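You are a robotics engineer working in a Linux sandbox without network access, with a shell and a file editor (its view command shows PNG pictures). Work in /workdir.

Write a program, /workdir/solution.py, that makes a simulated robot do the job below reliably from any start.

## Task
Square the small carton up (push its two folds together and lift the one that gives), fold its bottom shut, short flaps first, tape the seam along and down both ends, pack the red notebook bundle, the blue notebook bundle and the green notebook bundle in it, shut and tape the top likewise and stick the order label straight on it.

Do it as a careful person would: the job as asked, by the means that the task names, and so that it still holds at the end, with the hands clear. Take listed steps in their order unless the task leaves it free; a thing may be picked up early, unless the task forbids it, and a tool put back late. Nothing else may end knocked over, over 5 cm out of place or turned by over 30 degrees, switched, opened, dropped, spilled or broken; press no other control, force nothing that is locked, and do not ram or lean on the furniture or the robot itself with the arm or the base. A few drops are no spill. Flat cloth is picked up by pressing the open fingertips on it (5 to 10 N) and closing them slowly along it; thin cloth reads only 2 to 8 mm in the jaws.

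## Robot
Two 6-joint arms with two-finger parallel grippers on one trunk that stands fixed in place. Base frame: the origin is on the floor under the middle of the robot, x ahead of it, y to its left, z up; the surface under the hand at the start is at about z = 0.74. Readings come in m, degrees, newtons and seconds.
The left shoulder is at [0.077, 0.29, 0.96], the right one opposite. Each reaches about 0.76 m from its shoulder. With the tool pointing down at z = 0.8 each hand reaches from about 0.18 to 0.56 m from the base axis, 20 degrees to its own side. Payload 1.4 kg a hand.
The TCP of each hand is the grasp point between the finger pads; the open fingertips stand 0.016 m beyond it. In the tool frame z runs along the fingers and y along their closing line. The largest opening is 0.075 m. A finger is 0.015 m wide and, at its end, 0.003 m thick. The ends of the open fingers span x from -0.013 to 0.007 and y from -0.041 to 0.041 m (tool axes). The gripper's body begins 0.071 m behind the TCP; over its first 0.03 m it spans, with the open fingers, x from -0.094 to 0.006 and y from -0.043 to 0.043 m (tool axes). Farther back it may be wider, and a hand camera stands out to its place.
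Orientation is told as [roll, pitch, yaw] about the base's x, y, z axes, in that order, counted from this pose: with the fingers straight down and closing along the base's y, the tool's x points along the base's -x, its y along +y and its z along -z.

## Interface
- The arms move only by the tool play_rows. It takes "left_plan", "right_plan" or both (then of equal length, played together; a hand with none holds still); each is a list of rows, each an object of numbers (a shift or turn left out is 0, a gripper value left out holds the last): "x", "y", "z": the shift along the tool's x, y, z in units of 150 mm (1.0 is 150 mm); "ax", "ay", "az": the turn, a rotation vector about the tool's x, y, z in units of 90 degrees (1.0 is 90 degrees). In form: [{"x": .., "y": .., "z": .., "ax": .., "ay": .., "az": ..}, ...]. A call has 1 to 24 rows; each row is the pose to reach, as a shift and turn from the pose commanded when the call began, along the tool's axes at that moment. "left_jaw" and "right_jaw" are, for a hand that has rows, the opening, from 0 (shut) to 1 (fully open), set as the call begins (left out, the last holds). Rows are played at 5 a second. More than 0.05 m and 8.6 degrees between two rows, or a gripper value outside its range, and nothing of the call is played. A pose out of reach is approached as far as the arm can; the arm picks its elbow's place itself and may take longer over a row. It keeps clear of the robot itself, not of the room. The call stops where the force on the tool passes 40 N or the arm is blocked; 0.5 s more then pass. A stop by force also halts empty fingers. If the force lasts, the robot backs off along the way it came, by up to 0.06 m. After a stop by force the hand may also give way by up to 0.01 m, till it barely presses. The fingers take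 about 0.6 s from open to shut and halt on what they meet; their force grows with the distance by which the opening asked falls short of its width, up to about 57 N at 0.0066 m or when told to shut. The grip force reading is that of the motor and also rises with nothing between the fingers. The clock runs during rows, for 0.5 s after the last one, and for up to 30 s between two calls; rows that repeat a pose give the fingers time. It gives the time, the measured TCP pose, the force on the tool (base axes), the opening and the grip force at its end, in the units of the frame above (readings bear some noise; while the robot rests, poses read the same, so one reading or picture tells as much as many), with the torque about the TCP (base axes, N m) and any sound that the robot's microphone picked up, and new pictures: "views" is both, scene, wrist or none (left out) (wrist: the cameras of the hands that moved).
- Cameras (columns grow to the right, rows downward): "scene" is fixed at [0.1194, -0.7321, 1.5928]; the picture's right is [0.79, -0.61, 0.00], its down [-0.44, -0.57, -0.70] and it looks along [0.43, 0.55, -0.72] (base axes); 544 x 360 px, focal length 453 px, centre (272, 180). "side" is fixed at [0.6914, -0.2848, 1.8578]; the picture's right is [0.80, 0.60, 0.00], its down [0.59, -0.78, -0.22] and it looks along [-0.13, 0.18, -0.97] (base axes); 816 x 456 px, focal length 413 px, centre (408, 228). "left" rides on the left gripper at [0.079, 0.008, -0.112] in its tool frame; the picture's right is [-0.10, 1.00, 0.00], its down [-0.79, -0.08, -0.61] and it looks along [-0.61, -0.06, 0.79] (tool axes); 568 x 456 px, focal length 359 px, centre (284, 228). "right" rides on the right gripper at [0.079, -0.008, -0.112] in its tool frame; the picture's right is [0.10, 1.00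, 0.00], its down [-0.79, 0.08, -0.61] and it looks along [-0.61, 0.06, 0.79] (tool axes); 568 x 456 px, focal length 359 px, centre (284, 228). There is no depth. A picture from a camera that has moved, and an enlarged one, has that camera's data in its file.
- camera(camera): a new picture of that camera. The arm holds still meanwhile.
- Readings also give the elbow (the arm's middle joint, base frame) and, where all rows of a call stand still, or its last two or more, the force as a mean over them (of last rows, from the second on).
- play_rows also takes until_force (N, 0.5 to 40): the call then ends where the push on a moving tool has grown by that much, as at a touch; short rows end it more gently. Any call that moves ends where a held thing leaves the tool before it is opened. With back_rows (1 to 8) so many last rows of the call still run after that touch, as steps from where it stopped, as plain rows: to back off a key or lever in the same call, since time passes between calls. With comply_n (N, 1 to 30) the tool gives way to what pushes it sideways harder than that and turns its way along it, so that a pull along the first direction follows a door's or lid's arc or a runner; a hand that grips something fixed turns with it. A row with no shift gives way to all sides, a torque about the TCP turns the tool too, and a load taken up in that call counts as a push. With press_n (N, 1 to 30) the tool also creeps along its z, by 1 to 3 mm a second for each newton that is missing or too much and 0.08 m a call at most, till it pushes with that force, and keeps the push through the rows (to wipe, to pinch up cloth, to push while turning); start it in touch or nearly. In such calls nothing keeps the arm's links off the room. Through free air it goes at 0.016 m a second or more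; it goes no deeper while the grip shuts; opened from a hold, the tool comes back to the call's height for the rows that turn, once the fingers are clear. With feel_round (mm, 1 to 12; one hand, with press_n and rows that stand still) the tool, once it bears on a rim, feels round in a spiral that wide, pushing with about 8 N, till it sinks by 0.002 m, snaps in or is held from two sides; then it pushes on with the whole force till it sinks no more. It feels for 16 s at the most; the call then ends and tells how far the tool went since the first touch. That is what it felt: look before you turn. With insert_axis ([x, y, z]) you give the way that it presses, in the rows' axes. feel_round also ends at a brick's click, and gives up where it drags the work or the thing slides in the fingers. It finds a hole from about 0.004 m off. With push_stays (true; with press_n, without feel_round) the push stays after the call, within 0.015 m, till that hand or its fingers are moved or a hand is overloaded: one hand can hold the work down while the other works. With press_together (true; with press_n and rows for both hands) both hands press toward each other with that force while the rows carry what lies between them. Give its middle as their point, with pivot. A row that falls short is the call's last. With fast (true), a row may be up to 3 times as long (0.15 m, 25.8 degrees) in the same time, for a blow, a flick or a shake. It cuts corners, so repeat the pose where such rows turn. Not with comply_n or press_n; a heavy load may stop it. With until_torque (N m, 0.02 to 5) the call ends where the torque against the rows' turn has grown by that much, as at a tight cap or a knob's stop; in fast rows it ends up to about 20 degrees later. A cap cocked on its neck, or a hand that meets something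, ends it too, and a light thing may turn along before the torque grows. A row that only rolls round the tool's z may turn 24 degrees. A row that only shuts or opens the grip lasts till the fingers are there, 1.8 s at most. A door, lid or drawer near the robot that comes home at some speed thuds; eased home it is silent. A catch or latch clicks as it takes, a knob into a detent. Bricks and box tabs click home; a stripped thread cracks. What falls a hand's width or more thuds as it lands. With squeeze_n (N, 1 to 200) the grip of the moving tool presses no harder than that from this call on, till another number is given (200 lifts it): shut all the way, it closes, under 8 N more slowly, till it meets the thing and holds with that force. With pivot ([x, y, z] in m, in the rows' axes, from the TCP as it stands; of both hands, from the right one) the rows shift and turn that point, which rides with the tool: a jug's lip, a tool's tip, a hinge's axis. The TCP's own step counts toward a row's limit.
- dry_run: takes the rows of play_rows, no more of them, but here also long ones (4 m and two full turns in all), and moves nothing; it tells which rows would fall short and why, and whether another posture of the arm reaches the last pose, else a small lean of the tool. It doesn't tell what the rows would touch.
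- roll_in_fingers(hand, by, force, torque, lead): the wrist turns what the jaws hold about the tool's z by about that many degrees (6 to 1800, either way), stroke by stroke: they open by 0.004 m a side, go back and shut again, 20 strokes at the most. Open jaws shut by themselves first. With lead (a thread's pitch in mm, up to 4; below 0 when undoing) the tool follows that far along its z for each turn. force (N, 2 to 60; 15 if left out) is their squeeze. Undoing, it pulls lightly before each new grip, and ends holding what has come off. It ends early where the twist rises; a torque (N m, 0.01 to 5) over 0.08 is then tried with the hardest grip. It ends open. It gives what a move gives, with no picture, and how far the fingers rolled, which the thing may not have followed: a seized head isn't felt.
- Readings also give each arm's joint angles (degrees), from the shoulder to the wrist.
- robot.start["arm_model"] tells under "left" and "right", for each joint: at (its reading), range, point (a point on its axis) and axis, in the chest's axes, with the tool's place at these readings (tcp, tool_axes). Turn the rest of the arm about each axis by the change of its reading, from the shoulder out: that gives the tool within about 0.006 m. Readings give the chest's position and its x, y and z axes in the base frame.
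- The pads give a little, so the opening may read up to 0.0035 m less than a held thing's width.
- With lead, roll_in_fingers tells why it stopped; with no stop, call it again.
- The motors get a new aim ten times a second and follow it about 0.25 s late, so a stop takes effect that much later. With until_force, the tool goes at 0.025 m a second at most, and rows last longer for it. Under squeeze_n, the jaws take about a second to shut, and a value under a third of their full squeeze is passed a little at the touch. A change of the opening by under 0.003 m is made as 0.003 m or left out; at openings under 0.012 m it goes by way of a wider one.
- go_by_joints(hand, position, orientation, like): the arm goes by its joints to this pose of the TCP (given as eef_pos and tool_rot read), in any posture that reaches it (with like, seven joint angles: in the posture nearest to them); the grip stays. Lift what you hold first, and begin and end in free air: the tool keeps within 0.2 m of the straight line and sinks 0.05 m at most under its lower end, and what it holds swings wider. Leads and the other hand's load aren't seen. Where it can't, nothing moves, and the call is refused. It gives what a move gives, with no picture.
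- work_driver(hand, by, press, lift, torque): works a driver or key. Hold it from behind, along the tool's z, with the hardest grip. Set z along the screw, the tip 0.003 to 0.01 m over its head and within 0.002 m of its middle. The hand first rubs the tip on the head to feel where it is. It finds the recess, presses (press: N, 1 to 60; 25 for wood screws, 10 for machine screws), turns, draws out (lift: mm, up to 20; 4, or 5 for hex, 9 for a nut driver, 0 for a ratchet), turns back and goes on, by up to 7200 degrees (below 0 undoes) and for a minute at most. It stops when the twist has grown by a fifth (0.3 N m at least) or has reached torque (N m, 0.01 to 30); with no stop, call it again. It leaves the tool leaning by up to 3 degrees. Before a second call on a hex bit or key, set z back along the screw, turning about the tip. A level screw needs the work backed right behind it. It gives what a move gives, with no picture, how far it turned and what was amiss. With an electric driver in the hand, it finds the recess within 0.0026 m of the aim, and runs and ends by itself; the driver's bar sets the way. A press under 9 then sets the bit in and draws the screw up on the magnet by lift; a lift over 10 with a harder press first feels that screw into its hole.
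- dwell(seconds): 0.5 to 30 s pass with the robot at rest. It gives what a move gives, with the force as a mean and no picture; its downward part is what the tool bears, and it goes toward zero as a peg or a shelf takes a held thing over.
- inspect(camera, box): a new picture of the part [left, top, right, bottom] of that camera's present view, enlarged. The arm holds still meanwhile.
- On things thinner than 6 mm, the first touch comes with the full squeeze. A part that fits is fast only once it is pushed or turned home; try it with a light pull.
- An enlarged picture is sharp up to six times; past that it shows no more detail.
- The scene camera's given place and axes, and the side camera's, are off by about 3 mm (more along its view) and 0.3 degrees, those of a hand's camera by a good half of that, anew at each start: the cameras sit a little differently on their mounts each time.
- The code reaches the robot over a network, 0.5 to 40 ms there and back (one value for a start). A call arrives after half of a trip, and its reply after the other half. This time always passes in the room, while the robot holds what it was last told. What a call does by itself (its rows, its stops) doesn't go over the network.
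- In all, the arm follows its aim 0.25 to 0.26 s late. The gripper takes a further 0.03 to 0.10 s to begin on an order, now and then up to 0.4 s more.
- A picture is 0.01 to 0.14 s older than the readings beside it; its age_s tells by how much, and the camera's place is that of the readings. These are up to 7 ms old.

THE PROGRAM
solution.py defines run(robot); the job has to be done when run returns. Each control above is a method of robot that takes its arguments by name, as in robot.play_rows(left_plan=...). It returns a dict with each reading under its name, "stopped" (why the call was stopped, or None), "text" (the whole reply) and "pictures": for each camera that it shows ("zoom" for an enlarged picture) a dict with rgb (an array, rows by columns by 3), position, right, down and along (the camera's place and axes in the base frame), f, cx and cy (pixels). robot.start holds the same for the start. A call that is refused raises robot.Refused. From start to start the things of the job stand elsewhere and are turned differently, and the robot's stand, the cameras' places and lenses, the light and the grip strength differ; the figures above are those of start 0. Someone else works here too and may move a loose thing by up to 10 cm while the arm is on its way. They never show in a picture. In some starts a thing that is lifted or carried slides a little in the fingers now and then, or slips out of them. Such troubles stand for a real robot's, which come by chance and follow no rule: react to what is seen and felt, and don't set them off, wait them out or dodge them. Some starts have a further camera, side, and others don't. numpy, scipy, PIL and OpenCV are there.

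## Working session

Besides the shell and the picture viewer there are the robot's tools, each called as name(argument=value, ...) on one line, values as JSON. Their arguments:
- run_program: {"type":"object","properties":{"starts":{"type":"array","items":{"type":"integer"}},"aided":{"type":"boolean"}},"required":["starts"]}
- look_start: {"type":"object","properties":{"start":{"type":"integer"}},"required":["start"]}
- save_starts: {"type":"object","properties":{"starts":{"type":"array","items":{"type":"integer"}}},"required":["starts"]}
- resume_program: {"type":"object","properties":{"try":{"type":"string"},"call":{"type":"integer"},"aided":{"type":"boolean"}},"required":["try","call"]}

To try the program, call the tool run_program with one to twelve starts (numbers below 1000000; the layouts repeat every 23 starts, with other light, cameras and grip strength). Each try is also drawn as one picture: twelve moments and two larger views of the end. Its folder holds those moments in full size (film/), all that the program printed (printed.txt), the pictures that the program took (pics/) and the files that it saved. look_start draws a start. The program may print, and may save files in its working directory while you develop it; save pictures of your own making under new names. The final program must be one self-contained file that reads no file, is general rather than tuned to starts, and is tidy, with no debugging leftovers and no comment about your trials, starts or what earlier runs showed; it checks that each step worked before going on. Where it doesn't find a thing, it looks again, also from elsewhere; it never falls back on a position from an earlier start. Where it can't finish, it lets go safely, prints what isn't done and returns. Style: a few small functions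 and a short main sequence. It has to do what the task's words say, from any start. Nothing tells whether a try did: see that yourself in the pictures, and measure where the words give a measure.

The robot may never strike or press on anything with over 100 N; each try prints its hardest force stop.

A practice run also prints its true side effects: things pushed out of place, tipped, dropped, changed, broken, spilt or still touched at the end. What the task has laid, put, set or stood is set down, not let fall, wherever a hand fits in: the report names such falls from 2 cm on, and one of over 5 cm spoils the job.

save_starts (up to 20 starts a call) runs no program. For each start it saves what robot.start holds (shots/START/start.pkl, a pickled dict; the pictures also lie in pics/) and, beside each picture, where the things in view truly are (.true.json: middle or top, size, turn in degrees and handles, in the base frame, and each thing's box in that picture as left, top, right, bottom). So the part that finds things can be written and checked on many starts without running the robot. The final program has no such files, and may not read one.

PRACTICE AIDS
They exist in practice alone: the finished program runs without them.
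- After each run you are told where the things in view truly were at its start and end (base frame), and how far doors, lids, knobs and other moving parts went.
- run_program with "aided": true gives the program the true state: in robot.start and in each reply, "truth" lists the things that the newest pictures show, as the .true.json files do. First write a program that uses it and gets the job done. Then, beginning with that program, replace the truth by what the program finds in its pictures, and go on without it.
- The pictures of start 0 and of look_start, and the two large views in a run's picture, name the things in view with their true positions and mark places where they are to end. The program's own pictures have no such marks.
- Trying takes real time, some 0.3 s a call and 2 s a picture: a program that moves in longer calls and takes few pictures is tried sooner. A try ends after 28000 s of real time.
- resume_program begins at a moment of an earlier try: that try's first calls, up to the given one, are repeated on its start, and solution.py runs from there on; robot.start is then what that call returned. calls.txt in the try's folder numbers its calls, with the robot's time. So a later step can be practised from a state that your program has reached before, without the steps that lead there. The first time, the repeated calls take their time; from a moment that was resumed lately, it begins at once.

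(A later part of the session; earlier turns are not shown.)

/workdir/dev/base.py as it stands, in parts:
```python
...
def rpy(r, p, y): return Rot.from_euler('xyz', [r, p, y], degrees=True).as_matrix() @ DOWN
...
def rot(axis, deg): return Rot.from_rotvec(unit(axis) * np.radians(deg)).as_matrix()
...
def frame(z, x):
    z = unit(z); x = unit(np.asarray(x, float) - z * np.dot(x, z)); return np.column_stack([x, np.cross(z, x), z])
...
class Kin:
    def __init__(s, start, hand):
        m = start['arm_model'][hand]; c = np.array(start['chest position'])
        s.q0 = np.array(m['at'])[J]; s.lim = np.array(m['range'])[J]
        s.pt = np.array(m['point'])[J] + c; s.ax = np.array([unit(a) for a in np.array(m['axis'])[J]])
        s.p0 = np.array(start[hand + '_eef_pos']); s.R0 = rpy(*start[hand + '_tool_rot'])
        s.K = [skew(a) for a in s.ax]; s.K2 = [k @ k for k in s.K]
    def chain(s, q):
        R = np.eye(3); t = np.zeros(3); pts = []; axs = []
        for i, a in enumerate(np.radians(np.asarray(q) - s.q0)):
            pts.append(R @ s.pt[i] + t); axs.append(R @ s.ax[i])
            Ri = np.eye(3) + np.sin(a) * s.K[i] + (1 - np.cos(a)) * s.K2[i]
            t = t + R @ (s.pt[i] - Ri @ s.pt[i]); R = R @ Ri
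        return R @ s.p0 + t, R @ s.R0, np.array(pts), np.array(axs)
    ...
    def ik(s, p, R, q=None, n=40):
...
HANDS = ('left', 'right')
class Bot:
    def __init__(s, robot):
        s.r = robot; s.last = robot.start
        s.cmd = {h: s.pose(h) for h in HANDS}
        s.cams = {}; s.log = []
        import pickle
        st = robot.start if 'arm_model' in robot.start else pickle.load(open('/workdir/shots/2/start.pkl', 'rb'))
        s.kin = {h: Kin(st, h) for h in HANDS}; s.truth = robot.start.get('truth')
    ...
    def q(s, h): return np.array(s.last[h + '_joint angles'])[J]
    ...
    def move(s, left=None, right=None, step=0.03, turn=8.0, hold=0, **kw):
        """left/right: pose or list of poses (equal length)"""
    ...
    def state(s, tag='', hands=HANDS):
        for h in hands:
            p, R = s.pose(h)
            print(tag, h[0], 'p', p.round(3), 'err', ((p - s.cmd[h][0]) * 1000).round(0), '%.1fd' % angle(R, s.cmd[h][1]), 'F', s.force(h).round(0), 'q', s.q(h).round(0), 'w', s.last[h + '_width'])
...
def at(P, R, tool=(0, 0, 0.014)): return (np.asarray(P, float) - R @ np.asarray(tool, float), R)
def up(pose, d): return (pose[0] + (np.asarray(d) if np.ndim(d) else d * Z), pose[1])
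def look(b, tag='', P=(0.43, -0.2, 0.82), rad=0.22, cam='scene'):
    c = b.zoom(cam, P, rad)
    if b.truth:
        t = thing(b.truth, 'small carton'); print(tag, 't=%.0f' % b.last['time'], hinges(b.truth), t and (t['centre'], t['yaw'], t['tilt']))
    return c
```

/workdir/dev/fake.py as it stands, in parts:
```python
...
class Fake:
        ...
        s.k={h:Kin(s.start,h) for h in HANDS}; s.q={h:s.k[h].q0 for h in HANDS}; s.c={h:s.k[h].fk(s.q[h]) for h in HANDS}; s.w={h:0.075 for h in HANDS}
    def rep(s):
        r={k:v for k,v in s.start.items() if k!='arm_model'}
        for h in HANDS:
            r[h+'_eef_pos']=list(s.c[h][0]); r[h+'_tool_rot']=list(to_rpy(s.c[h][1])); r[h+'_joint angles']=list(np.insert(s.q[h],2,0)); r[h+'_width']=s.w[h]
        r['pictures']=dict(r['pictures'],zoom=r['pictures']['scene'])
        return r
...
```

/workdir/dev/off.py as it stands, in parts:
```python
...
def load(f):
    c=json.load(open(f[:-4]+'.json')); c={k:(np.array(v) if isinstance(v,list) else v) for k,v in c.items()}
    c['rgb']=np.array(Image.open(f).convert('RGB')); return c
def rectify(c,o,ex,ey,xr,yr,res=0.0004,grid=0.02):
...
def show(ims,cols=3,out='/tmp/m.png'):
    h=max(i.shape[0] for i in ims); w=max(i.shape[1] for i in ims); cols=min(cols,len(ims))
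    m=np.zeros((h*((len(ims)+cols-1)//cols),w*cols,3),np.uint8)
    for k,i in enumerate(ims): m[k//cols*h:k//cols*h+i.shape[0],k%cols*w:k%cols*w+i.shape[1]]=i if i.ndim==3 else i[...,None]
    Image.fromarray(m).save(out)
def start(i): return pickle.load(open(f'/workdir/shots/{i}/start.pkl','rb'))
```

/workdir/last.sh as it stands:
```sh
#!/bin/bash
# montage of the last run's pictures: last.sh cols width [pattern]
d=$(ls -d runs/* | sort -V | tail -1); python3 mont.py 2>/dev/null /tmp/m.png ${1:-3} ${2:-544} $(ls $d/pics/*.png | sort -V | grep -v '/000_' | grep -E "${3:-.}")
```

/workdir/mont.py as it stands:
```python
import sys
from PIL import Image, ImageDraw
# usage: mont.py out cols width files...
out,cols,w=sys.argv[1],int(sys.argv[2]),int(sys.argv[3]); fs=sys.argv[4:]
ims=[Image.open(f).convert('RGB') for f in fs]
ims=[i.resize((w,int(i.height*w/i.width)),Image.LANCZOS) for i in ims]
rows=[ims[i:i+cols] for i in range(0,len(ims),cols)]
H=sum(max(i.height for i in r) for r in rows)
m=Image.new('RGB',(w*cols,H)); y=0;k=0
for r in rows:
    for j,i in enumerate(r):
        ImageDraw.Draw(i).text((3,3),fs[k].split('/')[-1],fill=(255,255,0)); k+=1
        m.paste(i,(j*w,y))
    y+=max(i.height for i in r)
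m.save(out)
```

run_program(starts=[2], aided=true)

```text
start 2: the program ran to its end; ended at 26 s after 19 calls; force stops 0; side effects: order carton is still touched; order carton right is still touched; picture: runs/014_start2/film.png
truly, at the start (base frame, m): small carton middle [0.435, -0.145, 0.742], turned -90.0 degrees; notebook bundle middle [0.307, 0.012, 0.786], turned 97.0 degrees; small carton inside top [0.385, -0.145, 0.823], turned -90.0 degrees; notebook bundle middle [0.405, 0.132, 0.786], turned -90.0 degrees; notebook bundle middle [0.492, 0.283, 0.786], turned 27.0 degrees; order label middle [0.59, 0.1, 0.815], turned -90.0 degrees; small carton left bottom flap middle [0.343, -0.115, 0.748], turned to 0.0 degrees (shut 90.0, open 0.0); small carton front bottom flap middle [0.339, -0.145, 0.742], turned to 0.0 degrees (shut 90.0, open 0.0); small carton left wall middle [0.435, -0.115, 0.748], turned to 2.0 degrees (shut 90.0, open 0.0); small carton back bottom flap middle [0.339, -0.305, 0.751], turned to 0.0 degrees (shut 90.0, open 0.0); small carton left top flap middle [0.527, -0.115, 0.748], turned to 0.0 degrees (shut 90.0, open 0.0); small carton right bottom flap middle [0.343, -0.335, 0.745], turned to -0.0 degrees (shut 90.0, open 0.0); small carton back wall middle [0.435, -0.305, 0.751], turned to 178.0 degrees (shut 90.0, open 0.0); small carton front top flap middle [0.531, -0.145, 0.742], turned to 0.0 degrees (shut 90.0, open 0.0); label feeder middle [0.616, 0.1, 0.777], turned -90.0 degrees; small carton right wall middle [0.435, -0.335, 0.745], turned to 2.0 degrees (shut 90.0, open 0.0)
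truly, at the end (base frame, m): small carton middle [0.439, -0.132, 0.742], turned -89.0 degrees; notebook bundle middle [0.307, 0.012, 0.786], turned 97.0 degrees; small carton inside top [0.39, -0.133, 0.823], turned -89.0 degrees; notebook bundle middle [0.405, 0.132, 0.786], turned -90.0 degrees; notebook bundle middle [0.492, 0.283, 0.786], turned 27.0 degrees; order label middle [0.59, 0.1, 0.815], turned -90.0 degrees; small carton right wall middle [0.442, -0.306, 0.791], turned to 37.8 degrees (shut 90.0, open 0.0); small carton left wall middle [0.438, -0.084, 0.794], turned to 37.8 degrees (shut 90.0, open 0.0); small carton right bottom flap middle [0.35, -0.308, 0.791], turned to -0.0 degrees (shut 90.0, open 0.0); small carton back wall middle [0.442, -0.258, 0.844], turned to 142.2 degrees (shut 90.0, open 0.0); small carton left bottom flap middle [0.346, -0.086, 0.794], turned to 0.0 degrees (shut 90.0, open 0.0); small carton left top flap middle [0.531, -0.082, 0.794], turned to 0.0 degrees (shut 90.0, open 0.0); small carton right top flap middle [0.535, -0.305, 0.791], turned to -0.0 degrees (shut 90.0, open 0.0); small carton back bottom flap middle [0.345, -0.26, 0.844], turned to 0.0 degrees (shut 90.0, open 0.0); small carton front bottom flap middle [0.343, -0.134, 0.742], turned to 0.1 degrees (shut 90.0, open 0.0); small carton front top flap middle [0.536, -0.13, 0.742], turned to 0.0 degrees (shut 90.0, open 0.0)
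truly, parts that move: small carton left bottom flap turns from 90 (shut) to 0 (open) degrees: 0 at the start, 0 to 0 on the way, 0 at the end; small carton front bottom flap turns from 90 (shut) to 0 (open) degrees: 0 at the start, 0 to 0.1 on the way, 0.1 at the end; small carton left wall turns from 90 (shut) to 0 (open) degrees: 2 at the start, 2 to 94.8 on the way, 37.8 at the end; small carton back bottom flap turns from 90 (shut) to 0 (open) degrees: 0 at the start, 0 to 0 on the way, 0 at the end; small carton left top flap turns from 90 (shut) to 0 (open) degrees: 0 at the start, 0 to 0 on the way, 0 at the end; small carton right bottom flap turns from 90 (shut) to 0 (open) degrees: -0 at the start, -0 to -0 on the way, -0 at the end; small carton back wall turns from 90 (shut) to 0 (open) degrees: 178 at the start, 85.2 to 178 on the way, 142.2 at the end; small carton front top flap turns from 90 (shut) to 0 (open) degrees: 0 at the start, 0 to 0 on the way, 0 at the end
 t=6 kw=178 fbf=0 ftf=0 lbf=0 ltf=0 lw=2 rbf=0 rtf=0 rw=2 ([0.435, -0.145, 0.742], -90.0, 0)
dz 0.003600000000000044 [ 0.4332 -0.4206  0.7628]
F5 r p [ 0.434 -0.419  0.762] err [  4. -28.  -8.] 6.2d F [ 2. -9. -1.] q [-33.  56.  84.  50.  42. -48.] w 0.0
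kbf=0 kw=178 ftf=0 lbf=0 ltf=0 lw=2 rbf=0 rtf=0 rw=2
F5 r p [ 0.435 -0.418  0.78 ] err [  4. -27. -15.] 6.2d F [ 0. -6. -3.] q [-33.  53.  84.  53.  42. -48.] w 0.0
kbf=0 kw=178 ftf=0 lbf=0 ltf=0 lw=2 rbf=0 rtf=0 rw=2
F8 r p [ 0.436 -0.417  0.783] err [  8. -42. -17.] 9.8d F [ 1. -9. -1.] q [-32.  53.  84.  53.  42. -48.] w 0.0
kbf=0 kw=178 ftf=0 lbf=0 ltf=0 lw=2 rbf=0 rtf=0 rw=2
F12 r p [ 0.439 -0.415  0.785] err [ 14. -61. -21.] 14.6d F [ -3. -13.  -1.] q [-32.  53.  83.  53.  41. -48.] w 0.0
kbf=0 kw=178 ftf=0 lbf=0 ltf=0 lw=2 rbf=0 rtf=0 rw=2
F16 r p [ 0.444 -0.415  0.787] err [ 23. -81. -26.] 20.3d F [  1. -20.  -1.] q [-32.  52.  83.  52.  41. -48.] w 0.0
kbf=0 kw=169 fbf=0 lbf=0 ltf=0 lw=10 rbf=0 rtf=0 rw=10
 t=17 kbf=0 kw=169 fbf=0 lbf=0 ltf=0 lw=10 rbf=0 rtf=0 rw=10 ([0.439, -0.141, 0.742], -88.0, 0)
40 t=20 kbf=0 kw=167 fbf=0 ftf=0 lbf=0 ltf=0 lw=12 rbf=0 rtf=0 rw=12 ([0.441, -0.133, 0.756], -88.0, 7)
95 l p [ 0.432 -0.017  0.75 ] err [-3.  3. 11.] 1.3d F [-3.  3.  4.] q [26. 58. 83. 19. 54. 33.] w 0.0
95 r p [ 0.441 -0.245  0.918] err [10. -1. 19.] 3.7d F [ 4. -5.  7.] q [-10.  21. 106.  35.  39. -13.] w 0.0
95 t=23 kbf=0 kw=85 fbf=0 ftf=0 lbf=0 ltf=0 lw=94 rbf=0 rtf=0 rw=94 ([0.443, -0.132, 0.743], -87.0, 1)
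30 t=26 kbf=0 kw=142 fbf=0 ftf=0 lbf=0 ltf=0 lw=37 rbf=0 rtf=0 rw=37 ([0.439, -0.132, 0.742], -89.0, 0)
```

```bash
cd /workdir
cat dev/base.py - > solution.py <<'E'
def run(robot):
    b=Bot(robot); RR=rpy(45,-25,0); hy=-0.242
    def arc(a,r,R=RR): return at([0.44,hy-r*np.cos(np.radians(a)),0.749+r*np.sin(np.radians(a))],R)
    b.move(right=[arc(a,0.13) for a in (30,20,10)]); look(b,'10',cam='side')
    b.move(right=[arc(a,0.14) for a in range(20,91,10)])
    RL=frame([0.55,-0.45,-0.7],[-1,0.3,0])
    b.move(left=[up(b.cmd['left'],[0,0.02,0.2]),at([0.25,-0.08,0.9],RL),at([0.28,-0.12,0.78],RL),at([0.315,-0.12,0.77],RL),at([0.315,-0.12,0.715],RL)]); b.state(); look(b,'pin')
    for top in (120,150):
        R2=rpy(20,-25,0)
        b.move(right=[arc(a,0.14,R2) for a in range(90,top+1,10)],hold=5); look(b,'over')
        b.move(right=[arc(a,0.14,R2) for a in range(top,89,-10)]+[arc(a,0.14) for a in range(80,19,-10)],hold=5); look(b,'back',cam='side')
        b.move(right=[arc(a,0.14) for a in range(20,91,10)])
E
python3 dev/fake.py 2>&1 | tail -1
```

```text
FAKE FAIL unreachable left [0.2967 0.156  1.0582] [-1.  0. -0.] q=[27. 12. 72. 88. 89. 27.] e=0.039 [(136, "b.move(left=[up(b.cmd['left'],[0,0.02,0.2]),at([0.25,-0.08,0.9],RL),at"), (92, "if e > 0.002: raise RuntimeError('unreachable %s %s %s q=%s e=%.3f' % ")]
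```

resume_program(try="014_start2", call=19, aided=true)

```text
start 2: the program crashed; ended at 27 s after 3 calls; force stops 0; side effects: order carton is still touched; picture: runs/015_start2/film.png
truly, at the start (base frame, m): small carton middle [0.435, -0.145, 0.742], turned -90.0 degrees; notebook bundle middle [0.307, 0.012, 0.786], turned 97.0 degrees; small carton inside top [0.385, -0.145, 0.823], turned -90.0 degrees; notebook bundle middle [0.405, 0.132, 0.786], turned -90.0 degrees; notebook bundle middle [0.492, 0.283, 0.786], turned 27.0 degrees; order label middle [0.59, 0.1, 0.815], turned -90.0 degrees; small carton left bottom flap middle [0.343, -0.115, 0.748], turned to 0.0 degrees (shut 90.0, open 0.0); small carton front bottom flap middle [0.339, -0.145, 0.742], turned to 0.0 degrees (shut 90.0, open 0.0); small carton left wall middle [0.435, -0.115, 0.748], turned to 2.0 degrees (shut 90.0, open 0.0); small carton back bottom flap middle [0.339, -0.305, 0.751], turned to 0.0 degrees (shut 90.0, open 0.0); small carton left top flap middle [0.527, -0.115, 0.748], turned to 0.0 degrees (shut 90.0, open 0.0); small carton right bottom flap middle [0.343, -0.335, 0.745], turned to -0.0 degrees (shut 90.0, open 0.0); small carton back wall middle [0.435, -0.305, 0.751], turned to 178.0 degrees (shut 90.0, open 0.0); small carton front top flap middle [0.531, -0.145, 0.742], turned to 0.0 degrees (shut 90.0, open 0.0); label feeder middle [0.616, 0.1, 0.777], turned -90.0 degrees; small carton right wall middle [0.435, -0.335, 0.745], turned to 2.0 degrees (shut 90.0, open 0.0)
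truly, at the end (base frame, m): small carton middle [0.439, -0.133, 0.742], turned -89.0 degrees; notebook bundle middle [0.307, 0.012, 0.786], turned 97.0 degrees; small carton inside top [0.39, -0.133, 0.823], turned -89.0 degrees; notebook bundle middle [0.405, 0.132, 0.786], turned -90.0 degrees; notebook bundle middle [0.492, 0.283, 0.786], turned 27.0 degrees; order label middle [0.59, 0.1, 0.815], turned -90.0 degrees; small carton right wall middle [0.443, -0.31, 0.786], turned to 33.5 degrees (shut 90.0, open 0.0); small carton left wall middle [0.438, -0.088, 0.79], turned to 33.5 degrees (shut 90.0, open 0.0); small carton right bottom flap middle [0.35, -0.312, 0.786], turned to -0.0 degrees (shut 90.0, open 0.0); small carton left bottom flap middle [0.346, -0.09, 0.79], turned to 0.0 degrees (shut 90.0, open 0.0); small carton back wall middle [0.442, -0.266, 0.834], turned to 146.5 degrees (shut 90.0, open 0.0); small carton right top flap middle [0.535, -0.308, 0.786], turned to -0.0 degrees (shut 90.0, open 0.0); small carton left top flap middle [0.531, -0.086, 0.79], turned to 0.0 degrees (shut 90.0, open 0.0); small carton back bottom flap middle [0.346, -0.268, 0.834], turned to 0.0 degrees (shut 90.0, open 0.0); small carton front bottom flap middle [0.343, -0.134, 0.742], turned to 0.1 degrees (shut 90.0, open 0.0); small carton front top flap middle [0.536, -0.131, 0.742], turned to 0.0 degrees (shut 90.0, open 0.0)
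truly, parts that move: small carton left bottom flap turns from 90 (shut) to 0 (open) degrees: 0 at the start, 0 to 0 on the way, 0 at the end; small carton front bottom flap turns from 90 (shut) to 0 (open) degrees: 0 at the start, 0 to 0.1 on the way, 0.1 at the end; small carton left wall turns from 90 (shut) to 0 (open) degrees: 2 at the start, 2 to 94.8 on the way, 33.5 at the end; small carton back bottom flap turns from 90 (shut) to 0 (open) degrees: 0 at the start, 0 to 0 on the way, 0 at the end; small carton left top flap turns from 90 (shut) to 0 (open) degrees: 0 at the start, 0 to 0 on the way, 0 at the end; small carton right bottom flap turns from 90 (shut) to 0 (open) degrees: -0 at the start, -0 to -0 on the way, -0 at the end; small carton back wall turns from 90 (shut) to 0 (open) degrees: 178 at the start, 85.2 to 178 on the way, 146.5 at the end; small carton front top flap turns from 90 (shut) to 0 (open) degrees: 0 at the start, 0 to 0 on the way, 0 at the end
10 t=27 kbf=0 kw=146 fbf=0 ftf=0 lbf=0 ltf=0 lw=33 rbf=0 rtf=0 rw=33 ([0.439, -0.133, 0.742], -89.0, 0)
Traceback (most recent call last):
  File "solution.py", line 134, in run
    b.move(right=[arc(a,0.14) for a in range(20,91,10)])
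    ~~~~~~^^^^^^^^^^^^^^^^^^^^^^^^^^^^^^^^^^^^^^^^^^^^^^
  File "solution.py", line 92, in move
    if e > 0.002: raise RuntimeError('unreachable %s %s %s q=%s e=%.3f' % (h, w[0], to_rpy(w[1]).round(), q.round(), e))
                  ^^^^^^^^^^^^^^^^^^^^^^^^^^^^^^^^^^^^^^^^^^^^^^^^^^^^^^^^^^^^^^^^^^^^^^^^^^^^^^^^^^^^^^^^^^^^^^^^^^^^^^
RuntimeError: unreachable right [ 0.4358 -0.3419  0.8652] [ 45. -25.   0.] q=[45. 20. 68. 88. 90. 45.] e=0.029
```

```bash
cd /workdir; ./last.sh 3 450 zoom
```

```text
(no output)
```

View /tmp/m.png

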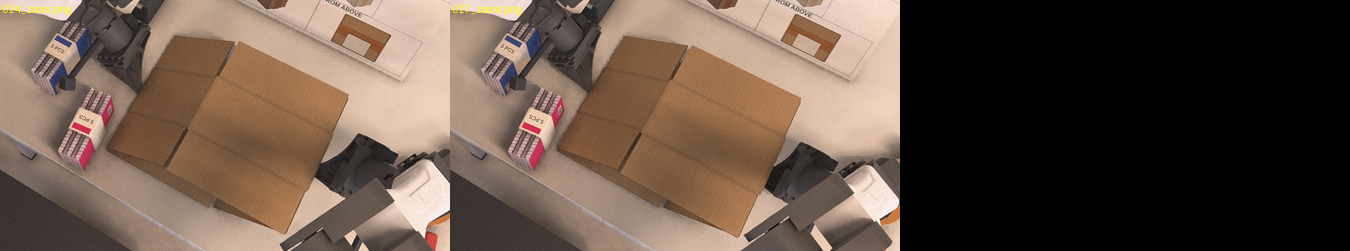

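```bash
cd /workdir; python3 - <<'E'
s=open('dev/base.py').read()
s=s.replace("s.p0 = np.array(start[hand + '_eef_pos']); s.R0 = rpy(*start[hand + '_tool_rot'])","s.p0 = np.array(m['tcp']) + c; s.R0 = Rot.from_matrix(np.transpose(m['tool_axes'])).as_matrix()")
s=s.replace("""        s.last = r
""","""        s.last = r
        import pickle; pickle.dump({k: v for k, v in r.items() if k != 'pictures'}, open('last.pkl' if not hasattr(s.r, 'rep') or not callable(getattr(type(s.r), 'rep', None)) else '/tmp/x.pkl', 'wb'))
""")
open('dev/base.py','w').write(s)
s=open('dev/fake.py').read()
s=s.replace("""    def rep(s):""","""        if os.environ.get('FROM'):
            r=pickle.load(open(glob.glob('/workdir/runs/'+os.environ['FROM']+'*/**/last.pkl',recursive=True)[0],'rb')); s.start.update(r)
            s.q={h:np.array(r[h+'_joint angles'])[J] for h in HANDS}; s.c={h:(np.array(r[h+'_eef_pos']),rpy(*r[h+'_tool_rot'])) for h in HANDS}
    def rep(s):""")
open('dev/fake.py','w').write(s)
E
cat dev/base.py - > solution.py <<'E'
def run(robot):
    b=Bot(robot); RR=rpy(45,-25,0); hy=-0.242
    def arc(a,r,R=RR): return at([0.44,hy-r*np.cos(np.radians(a)),0.749+r*np.sin(np.radians(a))],R)
    b.move(right=[arc(a,0.14) for a in range(40,91,10)])
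    RL=frame([0.45,-0.55,-0.7],[-1,0.3,0])
    b.move(left=[at([0.42,0.03,0.92],rpy(-40,0,0)),at([0.25,-0.0,0.93],RL),at([0.26,-0.12,0.85],RL),at([0.28,-0.12,0.78],RL),at([0.315,-0.12,0.77],RL),at([0.315,-0.12,0.72],RL)]); b.state(); look(b,'pin')
    for top in (120,150):
        R2=rpy(20,-25,0)
        b.move(right=[arc(a,0.14,R2) for a in range(90,top+1,10)],hold=5); look(b,'over')
        b.move(right=[arc(a,0.14,R2) for a in range(top,89,-10)]+[arc(a,0.14) for a in range(80,19,-10)],hold=5); look(b,'back',cam='side')
        b.move(right=[arc(a,0.14) for a in range(20,91,10)])
E
python3 dev/fake.py 2>&1 | tail -1
```

```text
fake ok
```

resume_program(try="014_start2", call=19, aided=true)

```text
start 2: the program ran to its end; ended at 53 s after 16 calls; force stops 0; side effects: none; picture: runs/016_start2/film.png
truly, at the start (base frame, m): small carton middle [0.435, -0.145, 0.742], turned -90.0 degrees; notebook bundle middle [0.307, 0.012, 0.786], turned 97.0 degrees; small carton inside top [0.385, -0.145, 0.823], turned -90.0 degrees; notebook bundle middle [0.405, 0.132, 0.786], turned -90.0 degrees; notebook bundle middle [0.492, 0.283, 0.786], turned 27.0 degrees; order label middle [0.59, 0.1, 0.815], turned -90.0 degrees; small carton left bottom flap middle [0.343, -0.115, 0.748], turned to 0.0 degrees (shut 90.0, open 0.0); small carton front bottom flap middle [0.339, -0.145, 0.742], turned to 0.0 degrees (shut 90.0, open 0.0); small carton left wall middle [0.435, -0.115, 0.748], turned to 2.0 degrees (shut 90.0, open 0.0); small carton back bottom flap middle [0.339, -0.305, 0.751], turned to 0.0 degrees (shut 90.0, open 0.0); small carton left top flap middle [0.527, -0.115, 0.748], turned to 0.0 degrees (shut 90.0, open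 0.0); small carton right bottom flap middle [0.343, -0.335, 0.745], turned to -0.0 degrees (shut 90.0, open 0.0); small carton back wall middle [0.435, -0.305, 0.751], turned to 178.0 degrees (shut 90.0, open 0.0); small carton front top flap middle [0.531, -0.145, 0.742], turned to 0.0 degrees (shut 90.0, open 0.0); label feeder middle [0.616, 0.1, 0.777], turned -90.0 degrees; small carton right wall middle [0.435, -0.335, 0.745], turned to 2.0 degrees (shut 90.0, open 0.0)
truly, at the end (base frame, m): small carton middle [0.444, -0.08, 0.742], turned -84.0 degrees; notebook bundle middle [0.305, 0.037, 0.786], turned 99.0 degrees; small carton inside top [0.394, -0.085, 0.823], turned -84.0 degrees; notebook bundle middle [0.405, 0.132, 0.786], turned -90.0 degrees; notebook bundle middle [0.492, 0.283, 0.786], turned 27.0 degrees; order label middle [0.59, 0.1, 0.815], turned -90.0 degrees; small carton back wall middle [0.458, -0.223, 0.817], turned to 153.5 degrees (shut 90.0, open 0.0); small carton back bottom flap middle [0.363, -0.233, 0.816], turned to 1.5 degrees (shut 90.0, open 0.0); small carton right wall middle [0.462, -0.262, 0.778], turned to 26.5 degrees (shut 90.0, open 0.0); small carton left bottom flap middle [0.348, -0.051, 0.781], turned to 0.9 degrees (shut 90.0, open 0.0); small carton right bottom flap middle [0.37, -0.271, 0.778], turned to -0.0 degrees (shut 90.0, open 0.0); small carton front bottom flap middle [0.348, -0.09, 0.742], turned to 0.5 degrees (shut 90.0, open 0.0); small carton back top flap middle [0.554, -0.213, 0.817], turned to 0.1 degrees (shut 90.0, open 0.0); small carton right top flap middle [0.554, -0.252, 0.778], turned to 0.0 degrees (shut 90.0, open 0.0); small carton left wall middle [0.44, -0.041, 0.781],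 turned to 26.5 degrees (shut 90.0, open 0.0); small carton front top flap middle [0.539, -0.07, 0.742], turned to 0.3 degrees (shut 90.0, open 0.0)
truly, parts that move: small carton left bottom flap turns from 90 (shut) to 0 (open) degrees: 0 at the start, 0 to 1.9 on the way, 0.9 at the end; small carton front bottom flap turns from 90 (shut) to 0 (open) degrees: 0 at the start, 0 to 0.9 on the way, 0.5 at the end; small carton left wall turns from 90 (shut) to 0 (open) degrees: 2 at the start, 2 to 89 on the way, 26.5 at the end; small carton back bottom flap turns from 90 (shut) to 0 (open) degrees: 0 at the start, 0 to 6 on the way, 1.5 at the end; small carton left top flap turns from 90 (shut) to 0 (open) degrees: 0 at the start, 0 to 1.1 on the way, 1.1 at the end; small carton right bottom flap turns from 90 (shut) to 0 (open) degrees: -0 at the start, -0 to -0 on the way, -0 at the end; small carton back wall turns from 90 (shut) to 0 (open) degrees: 178 at the start, 91 to 178 on the way, 153.5 at the end; small carton front top flap turns from 90 (shut) to 0 (open) degrees: 0 at the start, 0 to 0.5 on the way, 0.3 at the end
  NOTE left hand out of reach, approached as far as the arm can row 19 (row 19: the arm would meet the robot's body; short by 0.021 m and 0.0 degrees)
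  NOTE left hand out of reach, approached as far as the arm can row 1 (row 1: the arm would meet the robot's body; short by 0.025 m and 0.0 degrees)
 l p [ 0.254 -0.111  0.842] err [-54.   2. 112.] 1.1d F [-1.  5.  0.] q [ 64.  22. 125. -11. 100.  52.] w 0.0
 r p [ 0.44  -0.26   0.891] err [ 4. -8. -7.] 1.2d F [ 4. -3.  0.] q [-12.  25. 105.  36.  42. -16.] w 0.0
pin t=33 kbf=0 ktf=0 kw=122 fbf=0 ftf=0 lbf=1 lw=57 rbf=0 rtf=0 rw=57 ([0.438, -0.098, 0.761], -84.0, 10)
over t=36 kbf=6 ktf=0 kw=91 fbf=0 ftf=0 lbf=1 lw=89 rbf=0 rtf=0 rw=89 ([0.447, -0.083, 0.753], -83.0, 6)
back t=40 kbf=1 ktf=0 kw=145 fbf=0 lbf=1 lw=34 rbf=0 rtf=0 rw=34 ([0.444, -0.082, 0.742], -84.0, 0)
over t=46 kbf=1 ktf=0 kw=153 fbf=0 ftf=0 lbf=0 ltf=1 lw=26 rbf=0 rw=26 ([0.444, -0.08, 0.742], -84.0, 0)
back t=51 kbf=1 ktf=0 kw=153 fbf=0 lbf=0 lw=26 rbf=0 rtf=0 rw=26 ([0.444, -0.08, 0.742], -84.0, 0)
```

```bash
cd /workdir; ./last.sh 3 450 zoom; find runs/016* -name '*.pkl'
```

```text
runs/016_start2/last.pkl
```

View /tmp/m.png

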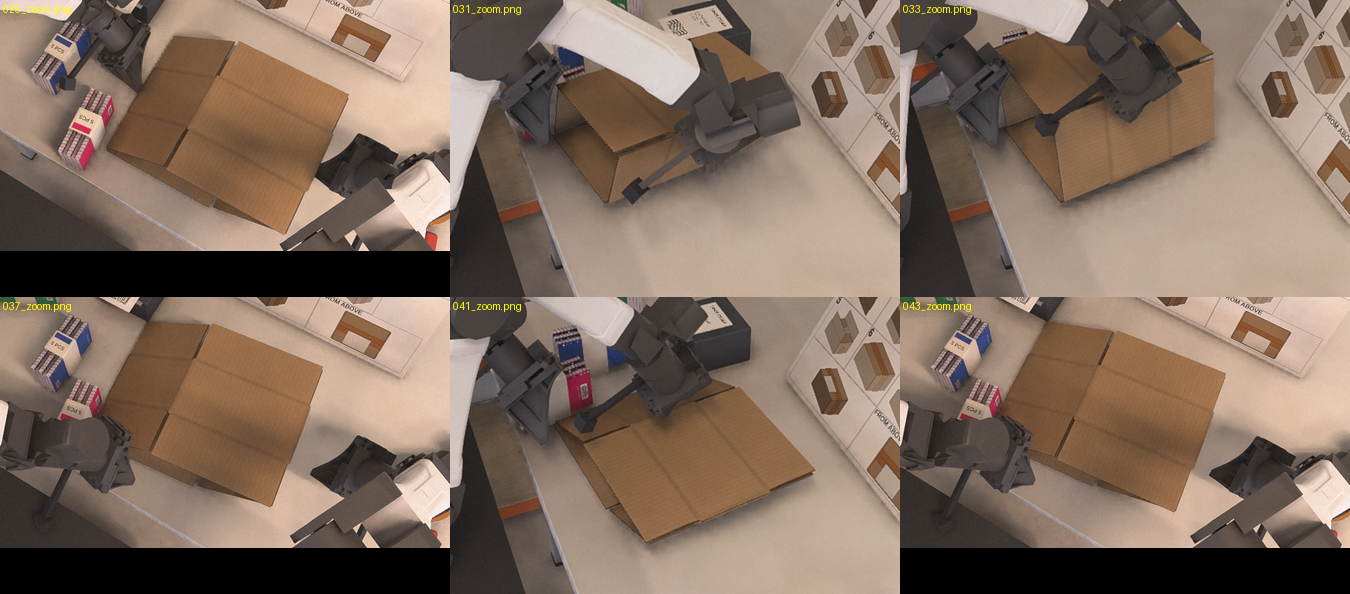

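```bash
cd /workdir; cat > /tmp/a.py <<'E'
import sys; sys.path.insert(0,'/workdir/dev')
from off import *
ims=[]
c=start(6)['pictures']['side']
ims.append(rectify(c,[0,0,0.893],-Y,-X,(-.6,.8),(-1.0,.2),0.002,0.1))
ims.append(rectify(c,[0,0,0.74],-Y,-X,(-.6,.8),(-1.0,.2),0.002,0.1))
show([(255*(i/255)**0.7).astype(np.uint8) for i in ims],2)
E
python3 /tmp/a.py
```

```text
(no output)
```

View /tmp/m.png

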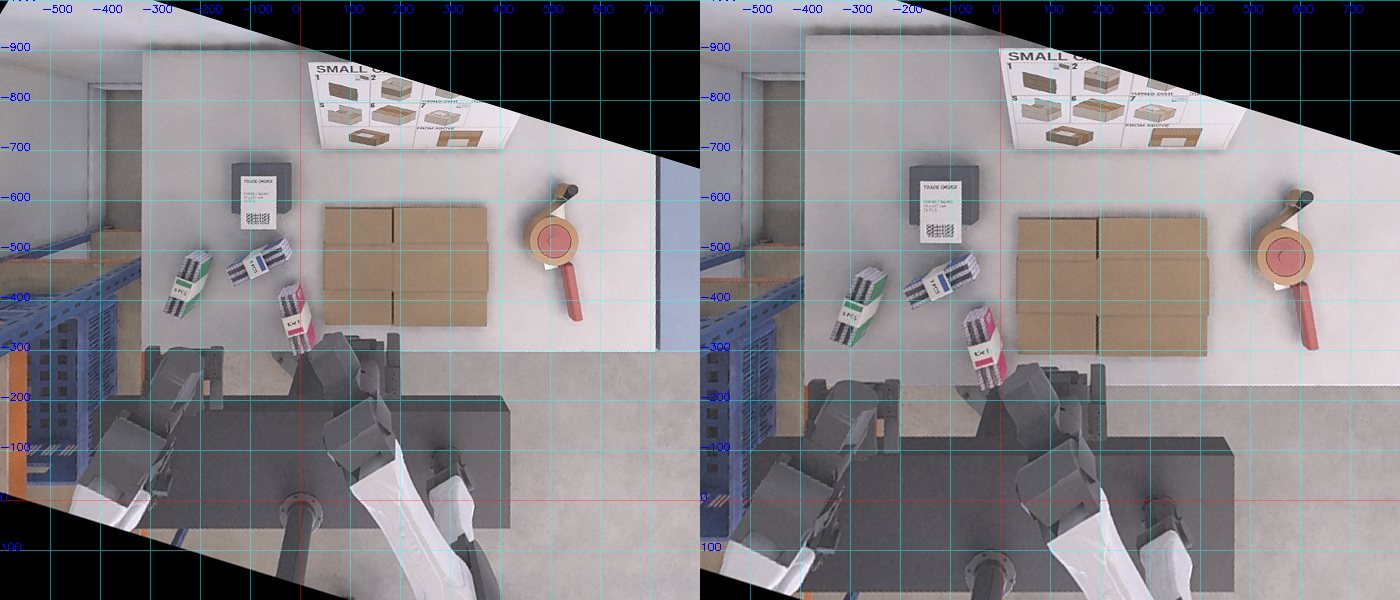

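```bash
cd /workdir
cat >> dev/base.py <<'E'
def hand_balls(w):
    B = []
    for s in (-1, 1):
        for x, z, r in ((0, .011, .003), (-.002, .002, .004), (.001, -.012, .005), (-.016, -.012, .005), (-.002, -.03, .008), (-.03, -.03, .008), (-.004, -.055, .011), (-.04, -.05, .011), (-.06, -.056, .011), (-.083, -.064, .011)):
            B.append((x, s * (w / 2 + r * .8), z, r))
        for x in (-.008, -.044, -.08): B.append((x, s * .028, -.083, .015))
    B += [(-.044, 0, -.11, .03), (-.044, 0, -.14, .03), (-.08, 0, -.105, .015), (.01, 0, -.124, .007), (.035, 0, -.124, .007), (.06, 0, -.124, .007), (.088, 0, -.124, .019)]
    return np.array(B)
def arm_balls(k, q, w):
    p, R, pts, axs = k.chain(q); B = hand_balls(w)
    out = [np.c_[p + B[:, :3] @ R.T, B[:, 3]]]
    for a, c, n, r in ((pts[4], pts[5], 2, .036), (pts[2], pts[3], 6, .04), (pts[1], pts[2], 4, .045)):
        out.append(np.c_[np.linspace(a, c, n + 1)[1:] if r > .044 else np.linspace(a, c, n), np.full(n, r)])
    return np.vstack(out)
def box_gap(B, box):
    c, R, half = box; d = np.abs((B[:, :3] - c) @ R) - half
    return np.linalg.norm(np.maximum(d, 0), axis=1) + np.minimum(d.max(1), 0) - B[:, 3]
BODY = (np.array([.06, 0, .855]), np.eye(3), np.array([.12, .42, .04]))
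def margin(k, q): return min((q - k.lim[:, 0]).min(), (k.lim[:, 1] - q).min())
E
cat > /tmp/a.py <<'E'
import sys; sys.path.insert(0,'/workdir/dev')
from off import *
k=Kin(start(2),'left'); 
for z in ([0.45,-0.55,-0.7],[0.6,-0.4,-0.7],[0.65,-0.2,-0.7]):
  for a in range(-120,121,40):
    R=rot(z,a)@frame(z,[-1,0.3,0]); p,R=at([0.315,-0.14,0.745],R); q,e=k.ik(p,R); B=arm_balls(k,q,0)
    if e<1e-3: print(z,a,q.round(),box_gap(B,BODY).min().round(3),box_gap(B,(np.array([.307,.012,.786]),rot(Z,97),np.array([.022,.064,.047]))).min().round(3),box_gap(B[B[:,2]>0.78],(np.array([.44,-.13,.82]),np.eye(3),np.array([.135,.11,.08]))).min().round(3))
E
python3 /tmp/a.py
```

```text
[0.45, -0.55, -0.7] -40 [ 56.  44. 121. -30.  94.  88.] -0.018 -0.008 -0.053
[0.45, -0.55, -0.7] 0 [ 58.  43. 115. -24.  95.  49.] -0.001 0.022 -0.059
[0.45, -0.55, -0.7] 40 [ 62.  43. 112. -20.  98.  12.] 0.027 0.018 -0.042
[0.45, -0.55, -0.7] 80 [ 66.  45. 111. -20. 101. -25.] 0.021 -0.037 -0.005
[0.45, -0.55, -0.7] 120 [ 69.  46. 114. -24. 103. -63.] -0.002 -0.025 -0.001
[0.6, -0.4, -0.7] -40 [ 62.  43. 118. -23. 110.  84.] -0.017 0.01 -0.039
[0.6, -0.4, -0.7] 0 [ 64.  44. 111. -16. 111.  46.] 0.008 0.043 -0.039
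[0.6, -0.4, -0.7] 40 [ 67.  46. 105. -12. 113.   9.] 0.02 0.032 -0.019
[0.6, -0.4, -0.7] 80 [ 71.  49. 104. -12. 116. -28.] 0.0 -0.019 0.003
[0.6, -0.4, -0.7] 120 [ 73.  51. 107. -16. 117. -66.] -0.027 -0.004 -0.0
[0.65, -0.2, -0.7] -40 [ 67.  45. 106.  -4. 122.  80.] -0.004 0.034 -0.03
[0.65, -0.2, -0.7] 0 [ 68.  48.  97.   3. 123.  42.] 0.006 0.064 -0.029
[0.65, -0.2, -0.7] 40 [ 71.  52.  90.   7. 124.   5.] 0.003 0.04 -0.006
[0.65, -0.2, -0.7] 80 [ 74.  56.  89.   8. 126. -32.] -0.018 -0.007 0.007
[0.65, -0.2, -0.7] 120 [ 76.  56.  93.   4. 127. -70.] -0.039 0.034 0.011
```

```bash
cd /workdir; cat dev/base.py - > solution.py <<'E'
def run(robot):
    b=Bot(robot); RR=rpy(45,-25,0); hy=-0.242
    def arc(a,r,R=RR): return at([0.42,hy-r*np.cos(np.radians(a)),0.749+r*np.sin(np.radians(a))],R)
    z=[0.55,-0.45,-0.7]; RL=rot(z,55)@frame(z,[-1,0.3,0])
    b.move(left=[at([0.42,0.03,0.92],rpy(-40,0,0)),at([0.28,-0.0,0.93],RL),at([0.285,-0.14,0.88],RL),at([0.29,-0.15,0.78],RL),at([0.32,-0.15,0.765],RL),at([0.32,-0.15,0.722],RL)]); b.state(); look(b,'pin')
    b.move(right=[arc(a,0.12) for a in range(40,91,10)])
    for top in (125,155):
        R2=rpy(30,-25,0)
        b.move(right=[arc(a,0.12,R2) for a in range(95,top+1,10)],hold=5); look(b,'over'); b.state()
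        b.move(right=[arc(a,0.12,R2) for a in range(top,89,-10)]+[arc(a,0.12) for a in range(80,29,-10)],hold=5); look(b,'back',cam='side')
        if top<150: b.move(right=[arc(a,0.12) for a in range(30,91,10)])
E
python3 dev/fake.py 2>&1 | tail -1
```

```text
fake ok
```

resume_program(try="014_start2", call=19, aided=true)

```text
start 2: the program ran to its end; ended at 51 s after 15 calls; force stops 1, the hardest at 40 N; side effects: order carton right bottom is still touched; picture: runs/017_start2/film.png
truly, at the start (base frame, m): small carton middle [0.435, -0.145, 0.742], turned -90.0 degrees; notebook bundle middle [0.307, 0.012, 0.786], turned 97.0 degrees; small carton inside top [0.385, -0.145, 0.823], turned -90.0 degrees; notebook bundle middle [0.405, 0.132, 0.786], turned -90.0 degrees; notebook bundle middle [0.492, 0.283, 0.786], turned 27.0 degrees; order label middle [0.59, 0.1, 0.815], turned -90.0 degrees; small carton left bottom flap middle [0.343, -0.115, 0.748], turned to 0.0 degrees (shut 90.0, open 0.0); small carton front bottom flap middle [0.339, -0.145, 0.742], turned to 0.0 degrees (shut 90.0, open 0.0); small carton left wall middle [0.435, -0.115, 0.748], turned to 2.0 degrees (shut 90.0, open 0.0); small carton back bottom flap middle [0.339, -0.305, 0.751], turned to 0.0 degrees (shut 90.0, open 0.0); small carton left top flap middle [0.527, -0.115, 0.748], turned to 0.0 degrees (shut 90.0, open 0.0); small carton right bottom flap middle [0.343, -0.335, 0.745], turned to -0.0 degrees (shut 90.0, open 0.0); small carton back wall middle [0.435, -0.305, 0.751], turned to 178.0 degrees (shut 90.0, open 0.0); small carton front top flap middle [0.531, -0.145, 0.742], turned to 0.0 degrees (shut 90.0, open 0.0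); label feeder middle [0.616, 0.1, 0.777], turned -90.0 degrees; small carton right wall middle [0.435, -0.335, 0.745], turned to 2.0 degrees (shut 90.0, open 0.0)
truly, at the end (base frame, m): small carton middle [0.472, -0.045, 0.755], turned -109.0 degrees; notebook bundle middle [0.293, 0.054, 0.786], turned 131.0 degrees; small carton inside top [0.429, -0.021, 0.837], turned -109.0 degrees; notebook bundle middle [0.405, 0.132, 0.786], turned -90.0 degrees; notebook bundle middle [0.492, 0.283, 0.786], turned 27.0 degrees; order label middle [0.59, 0.1, 0.815], turned -90.0 degrees; small carton right bottom flap middle [0.342, -0.14, 0.847], turned to 3.0 degrees (shut 90.0, open 0.0); small carton right wall middle [0.428, -0.173, 0.845], turned to 66.4 degrees (shut 90.0, open 0.0); small carton front bottom flap middle [0.381, -0.013, 0.757], turned to 0.9 degrees (shut 90.0, open 0.0); small carton right top flap middle [0.515, -0.204, 0.843], turned to -0.0 degrees (shut 90.0, open 0.0); small carton back bottom flap middle [0.368, -0.058, 0.913], turned to 0.3 degrees (shut 90.0, open 0.0); small carton back wall middle [0.459, -0.09, 0.911], turned to 113.6 degrees (shut 90.0, open 0.0); red tape gun middle [0.469, -0.567, 0.769], turned 9.0 degrees; small carton left bottom flap middle [0.415, 0.067, 0.823], turned to 1.3 degrees (shut 90.0, open 0.0); small carton front top flap middle [0.562, -0.078, 0.754], turned to 0.8 degrees (shut 90.0, open 0.0); small carton left wall middle [0.502, 0.037, 0.822], turned to 66.4 degrees (shut 90.0, open 0.0)
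truly, parts that move: small carton left bottom flap turns from 90 (shut) to 0 (open) degrees: 0 at the start, 0 to 1.5 on the way, 1.3 at the end; small carton front bottom flap turns from 90 (shut) to 0 (open) degrees: 0 at the start, 0 to 1.1 on the way, 0.9 at the end; small carton left wall turns from 90 (shut) to 0 (open) degrees: 2 at the start, 2 to 90.7 on the way, 66.4 at the end; small carton back bottom flap turns from 90 (shut) to 0 (open) degrees: 0 at the start, 0 to 0.8 on the way, 0.3 at the end; small carton left top flap turns from 90 (shut) to 0 (open) degrees: 0 at the start, 0 to 0 on the way, 0 at the end; small carton right bottom flap turns from 90 (shut) to 0 (open) degrees: -0 at the start, -1.4 to 3 on the way, 3 at the end; small carton back wall turns from 90 (shut) to 0 (open) degrees: 178 at the start, 89.3 to 178 on the way, 113.6 at the end; small carton front top flap turns from 90 (shut) to 0 (open) degrees: 0 at the start, 0 to 0.8 on the way, 0.8 at the end
  STOPPED stopped in row 7 (left hand): the force on the tool passed its limit at 40 N (the readings are from after the stop); the commanded pose is now the measured one
 l p [ 0.311 -0.154  0.762] err [0. 0. 0.] 0.0d F [ 0. -2. -1.] q [ 69.  48. 103. -14. 113.  -5.] w 0.0
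 r p [ 0.432 -0.376  0.833] err [1. 0. 0.] 0.2d F [ 1. -0.  0.] q [-28.  42.  91.  53.  40. -42.] w 0.0
pin t=33 kbf=0 ktf=0 kw=143 fbf=0 lbf=0 lw=36 rbf=0 rtf=0 rw=36 ([0.458, -0.13, 0.742], -93.0, 0)
over t=38 kbf=0 ktf=0 kw=98 fbf=1 ftf=0 lbf=1 lw=81 rbf=-1 rtf=0 rw=81 ([0.467, -0.059, 0.742], -98.0, 0)
 l p [ 0.311 -0.155  0.762] err [-0. -0.  0.] 0.1d F [-1.  0. -1.] q [ 69.  48. 103. -14. 112.  -5.] w 0.0
 r p [ 0.42  -0.192  0.861] err [  5. -12.   3.] 2.3d F [ 0. -4.  3.] q [  5.  15. 121.  15.  65.   5.] w 0.0
back t=42 kbf=0 ktf=0 kw=124 fbf=1 lbf=1 lw=55 rbf=1 rtf=0 rw=55 ([0.468, -0.058, 0.742], -98.0, 1)
over t=47 kbf=0 ktf=0 kw=89 fbf=0 ftf=0 lbf=1 lw=90 rbf=-1 rtf=0 rw=90 ([0.468, -0.045, 0.742], -111.0, 0)
 l p [ 0.311 -0.155  0.762] err [-0. -1.  0.] 0.5d F [-0.  0. -0.] q [ 69.  48. 103. -15. 112.  -5.] w 0.0
 r p [ 0.419 -0.158  0.817] err [  4. -17.   6.] 3.0d F [-3. -7.  6.] q [ 11.  22. 125.   3.  68.  12.] w 0.0
back t=51 kbf=0 kw=113 fbf=0 ftf=0 lbf=1 lw=66 rbf=3 rtf=0 rw=66 ([0.472, -0.045, 0.755], -109.0, 6)
```

```bash
cd /workdir; ./last.sh 3 450 zoom
```

```text
(no output)
```

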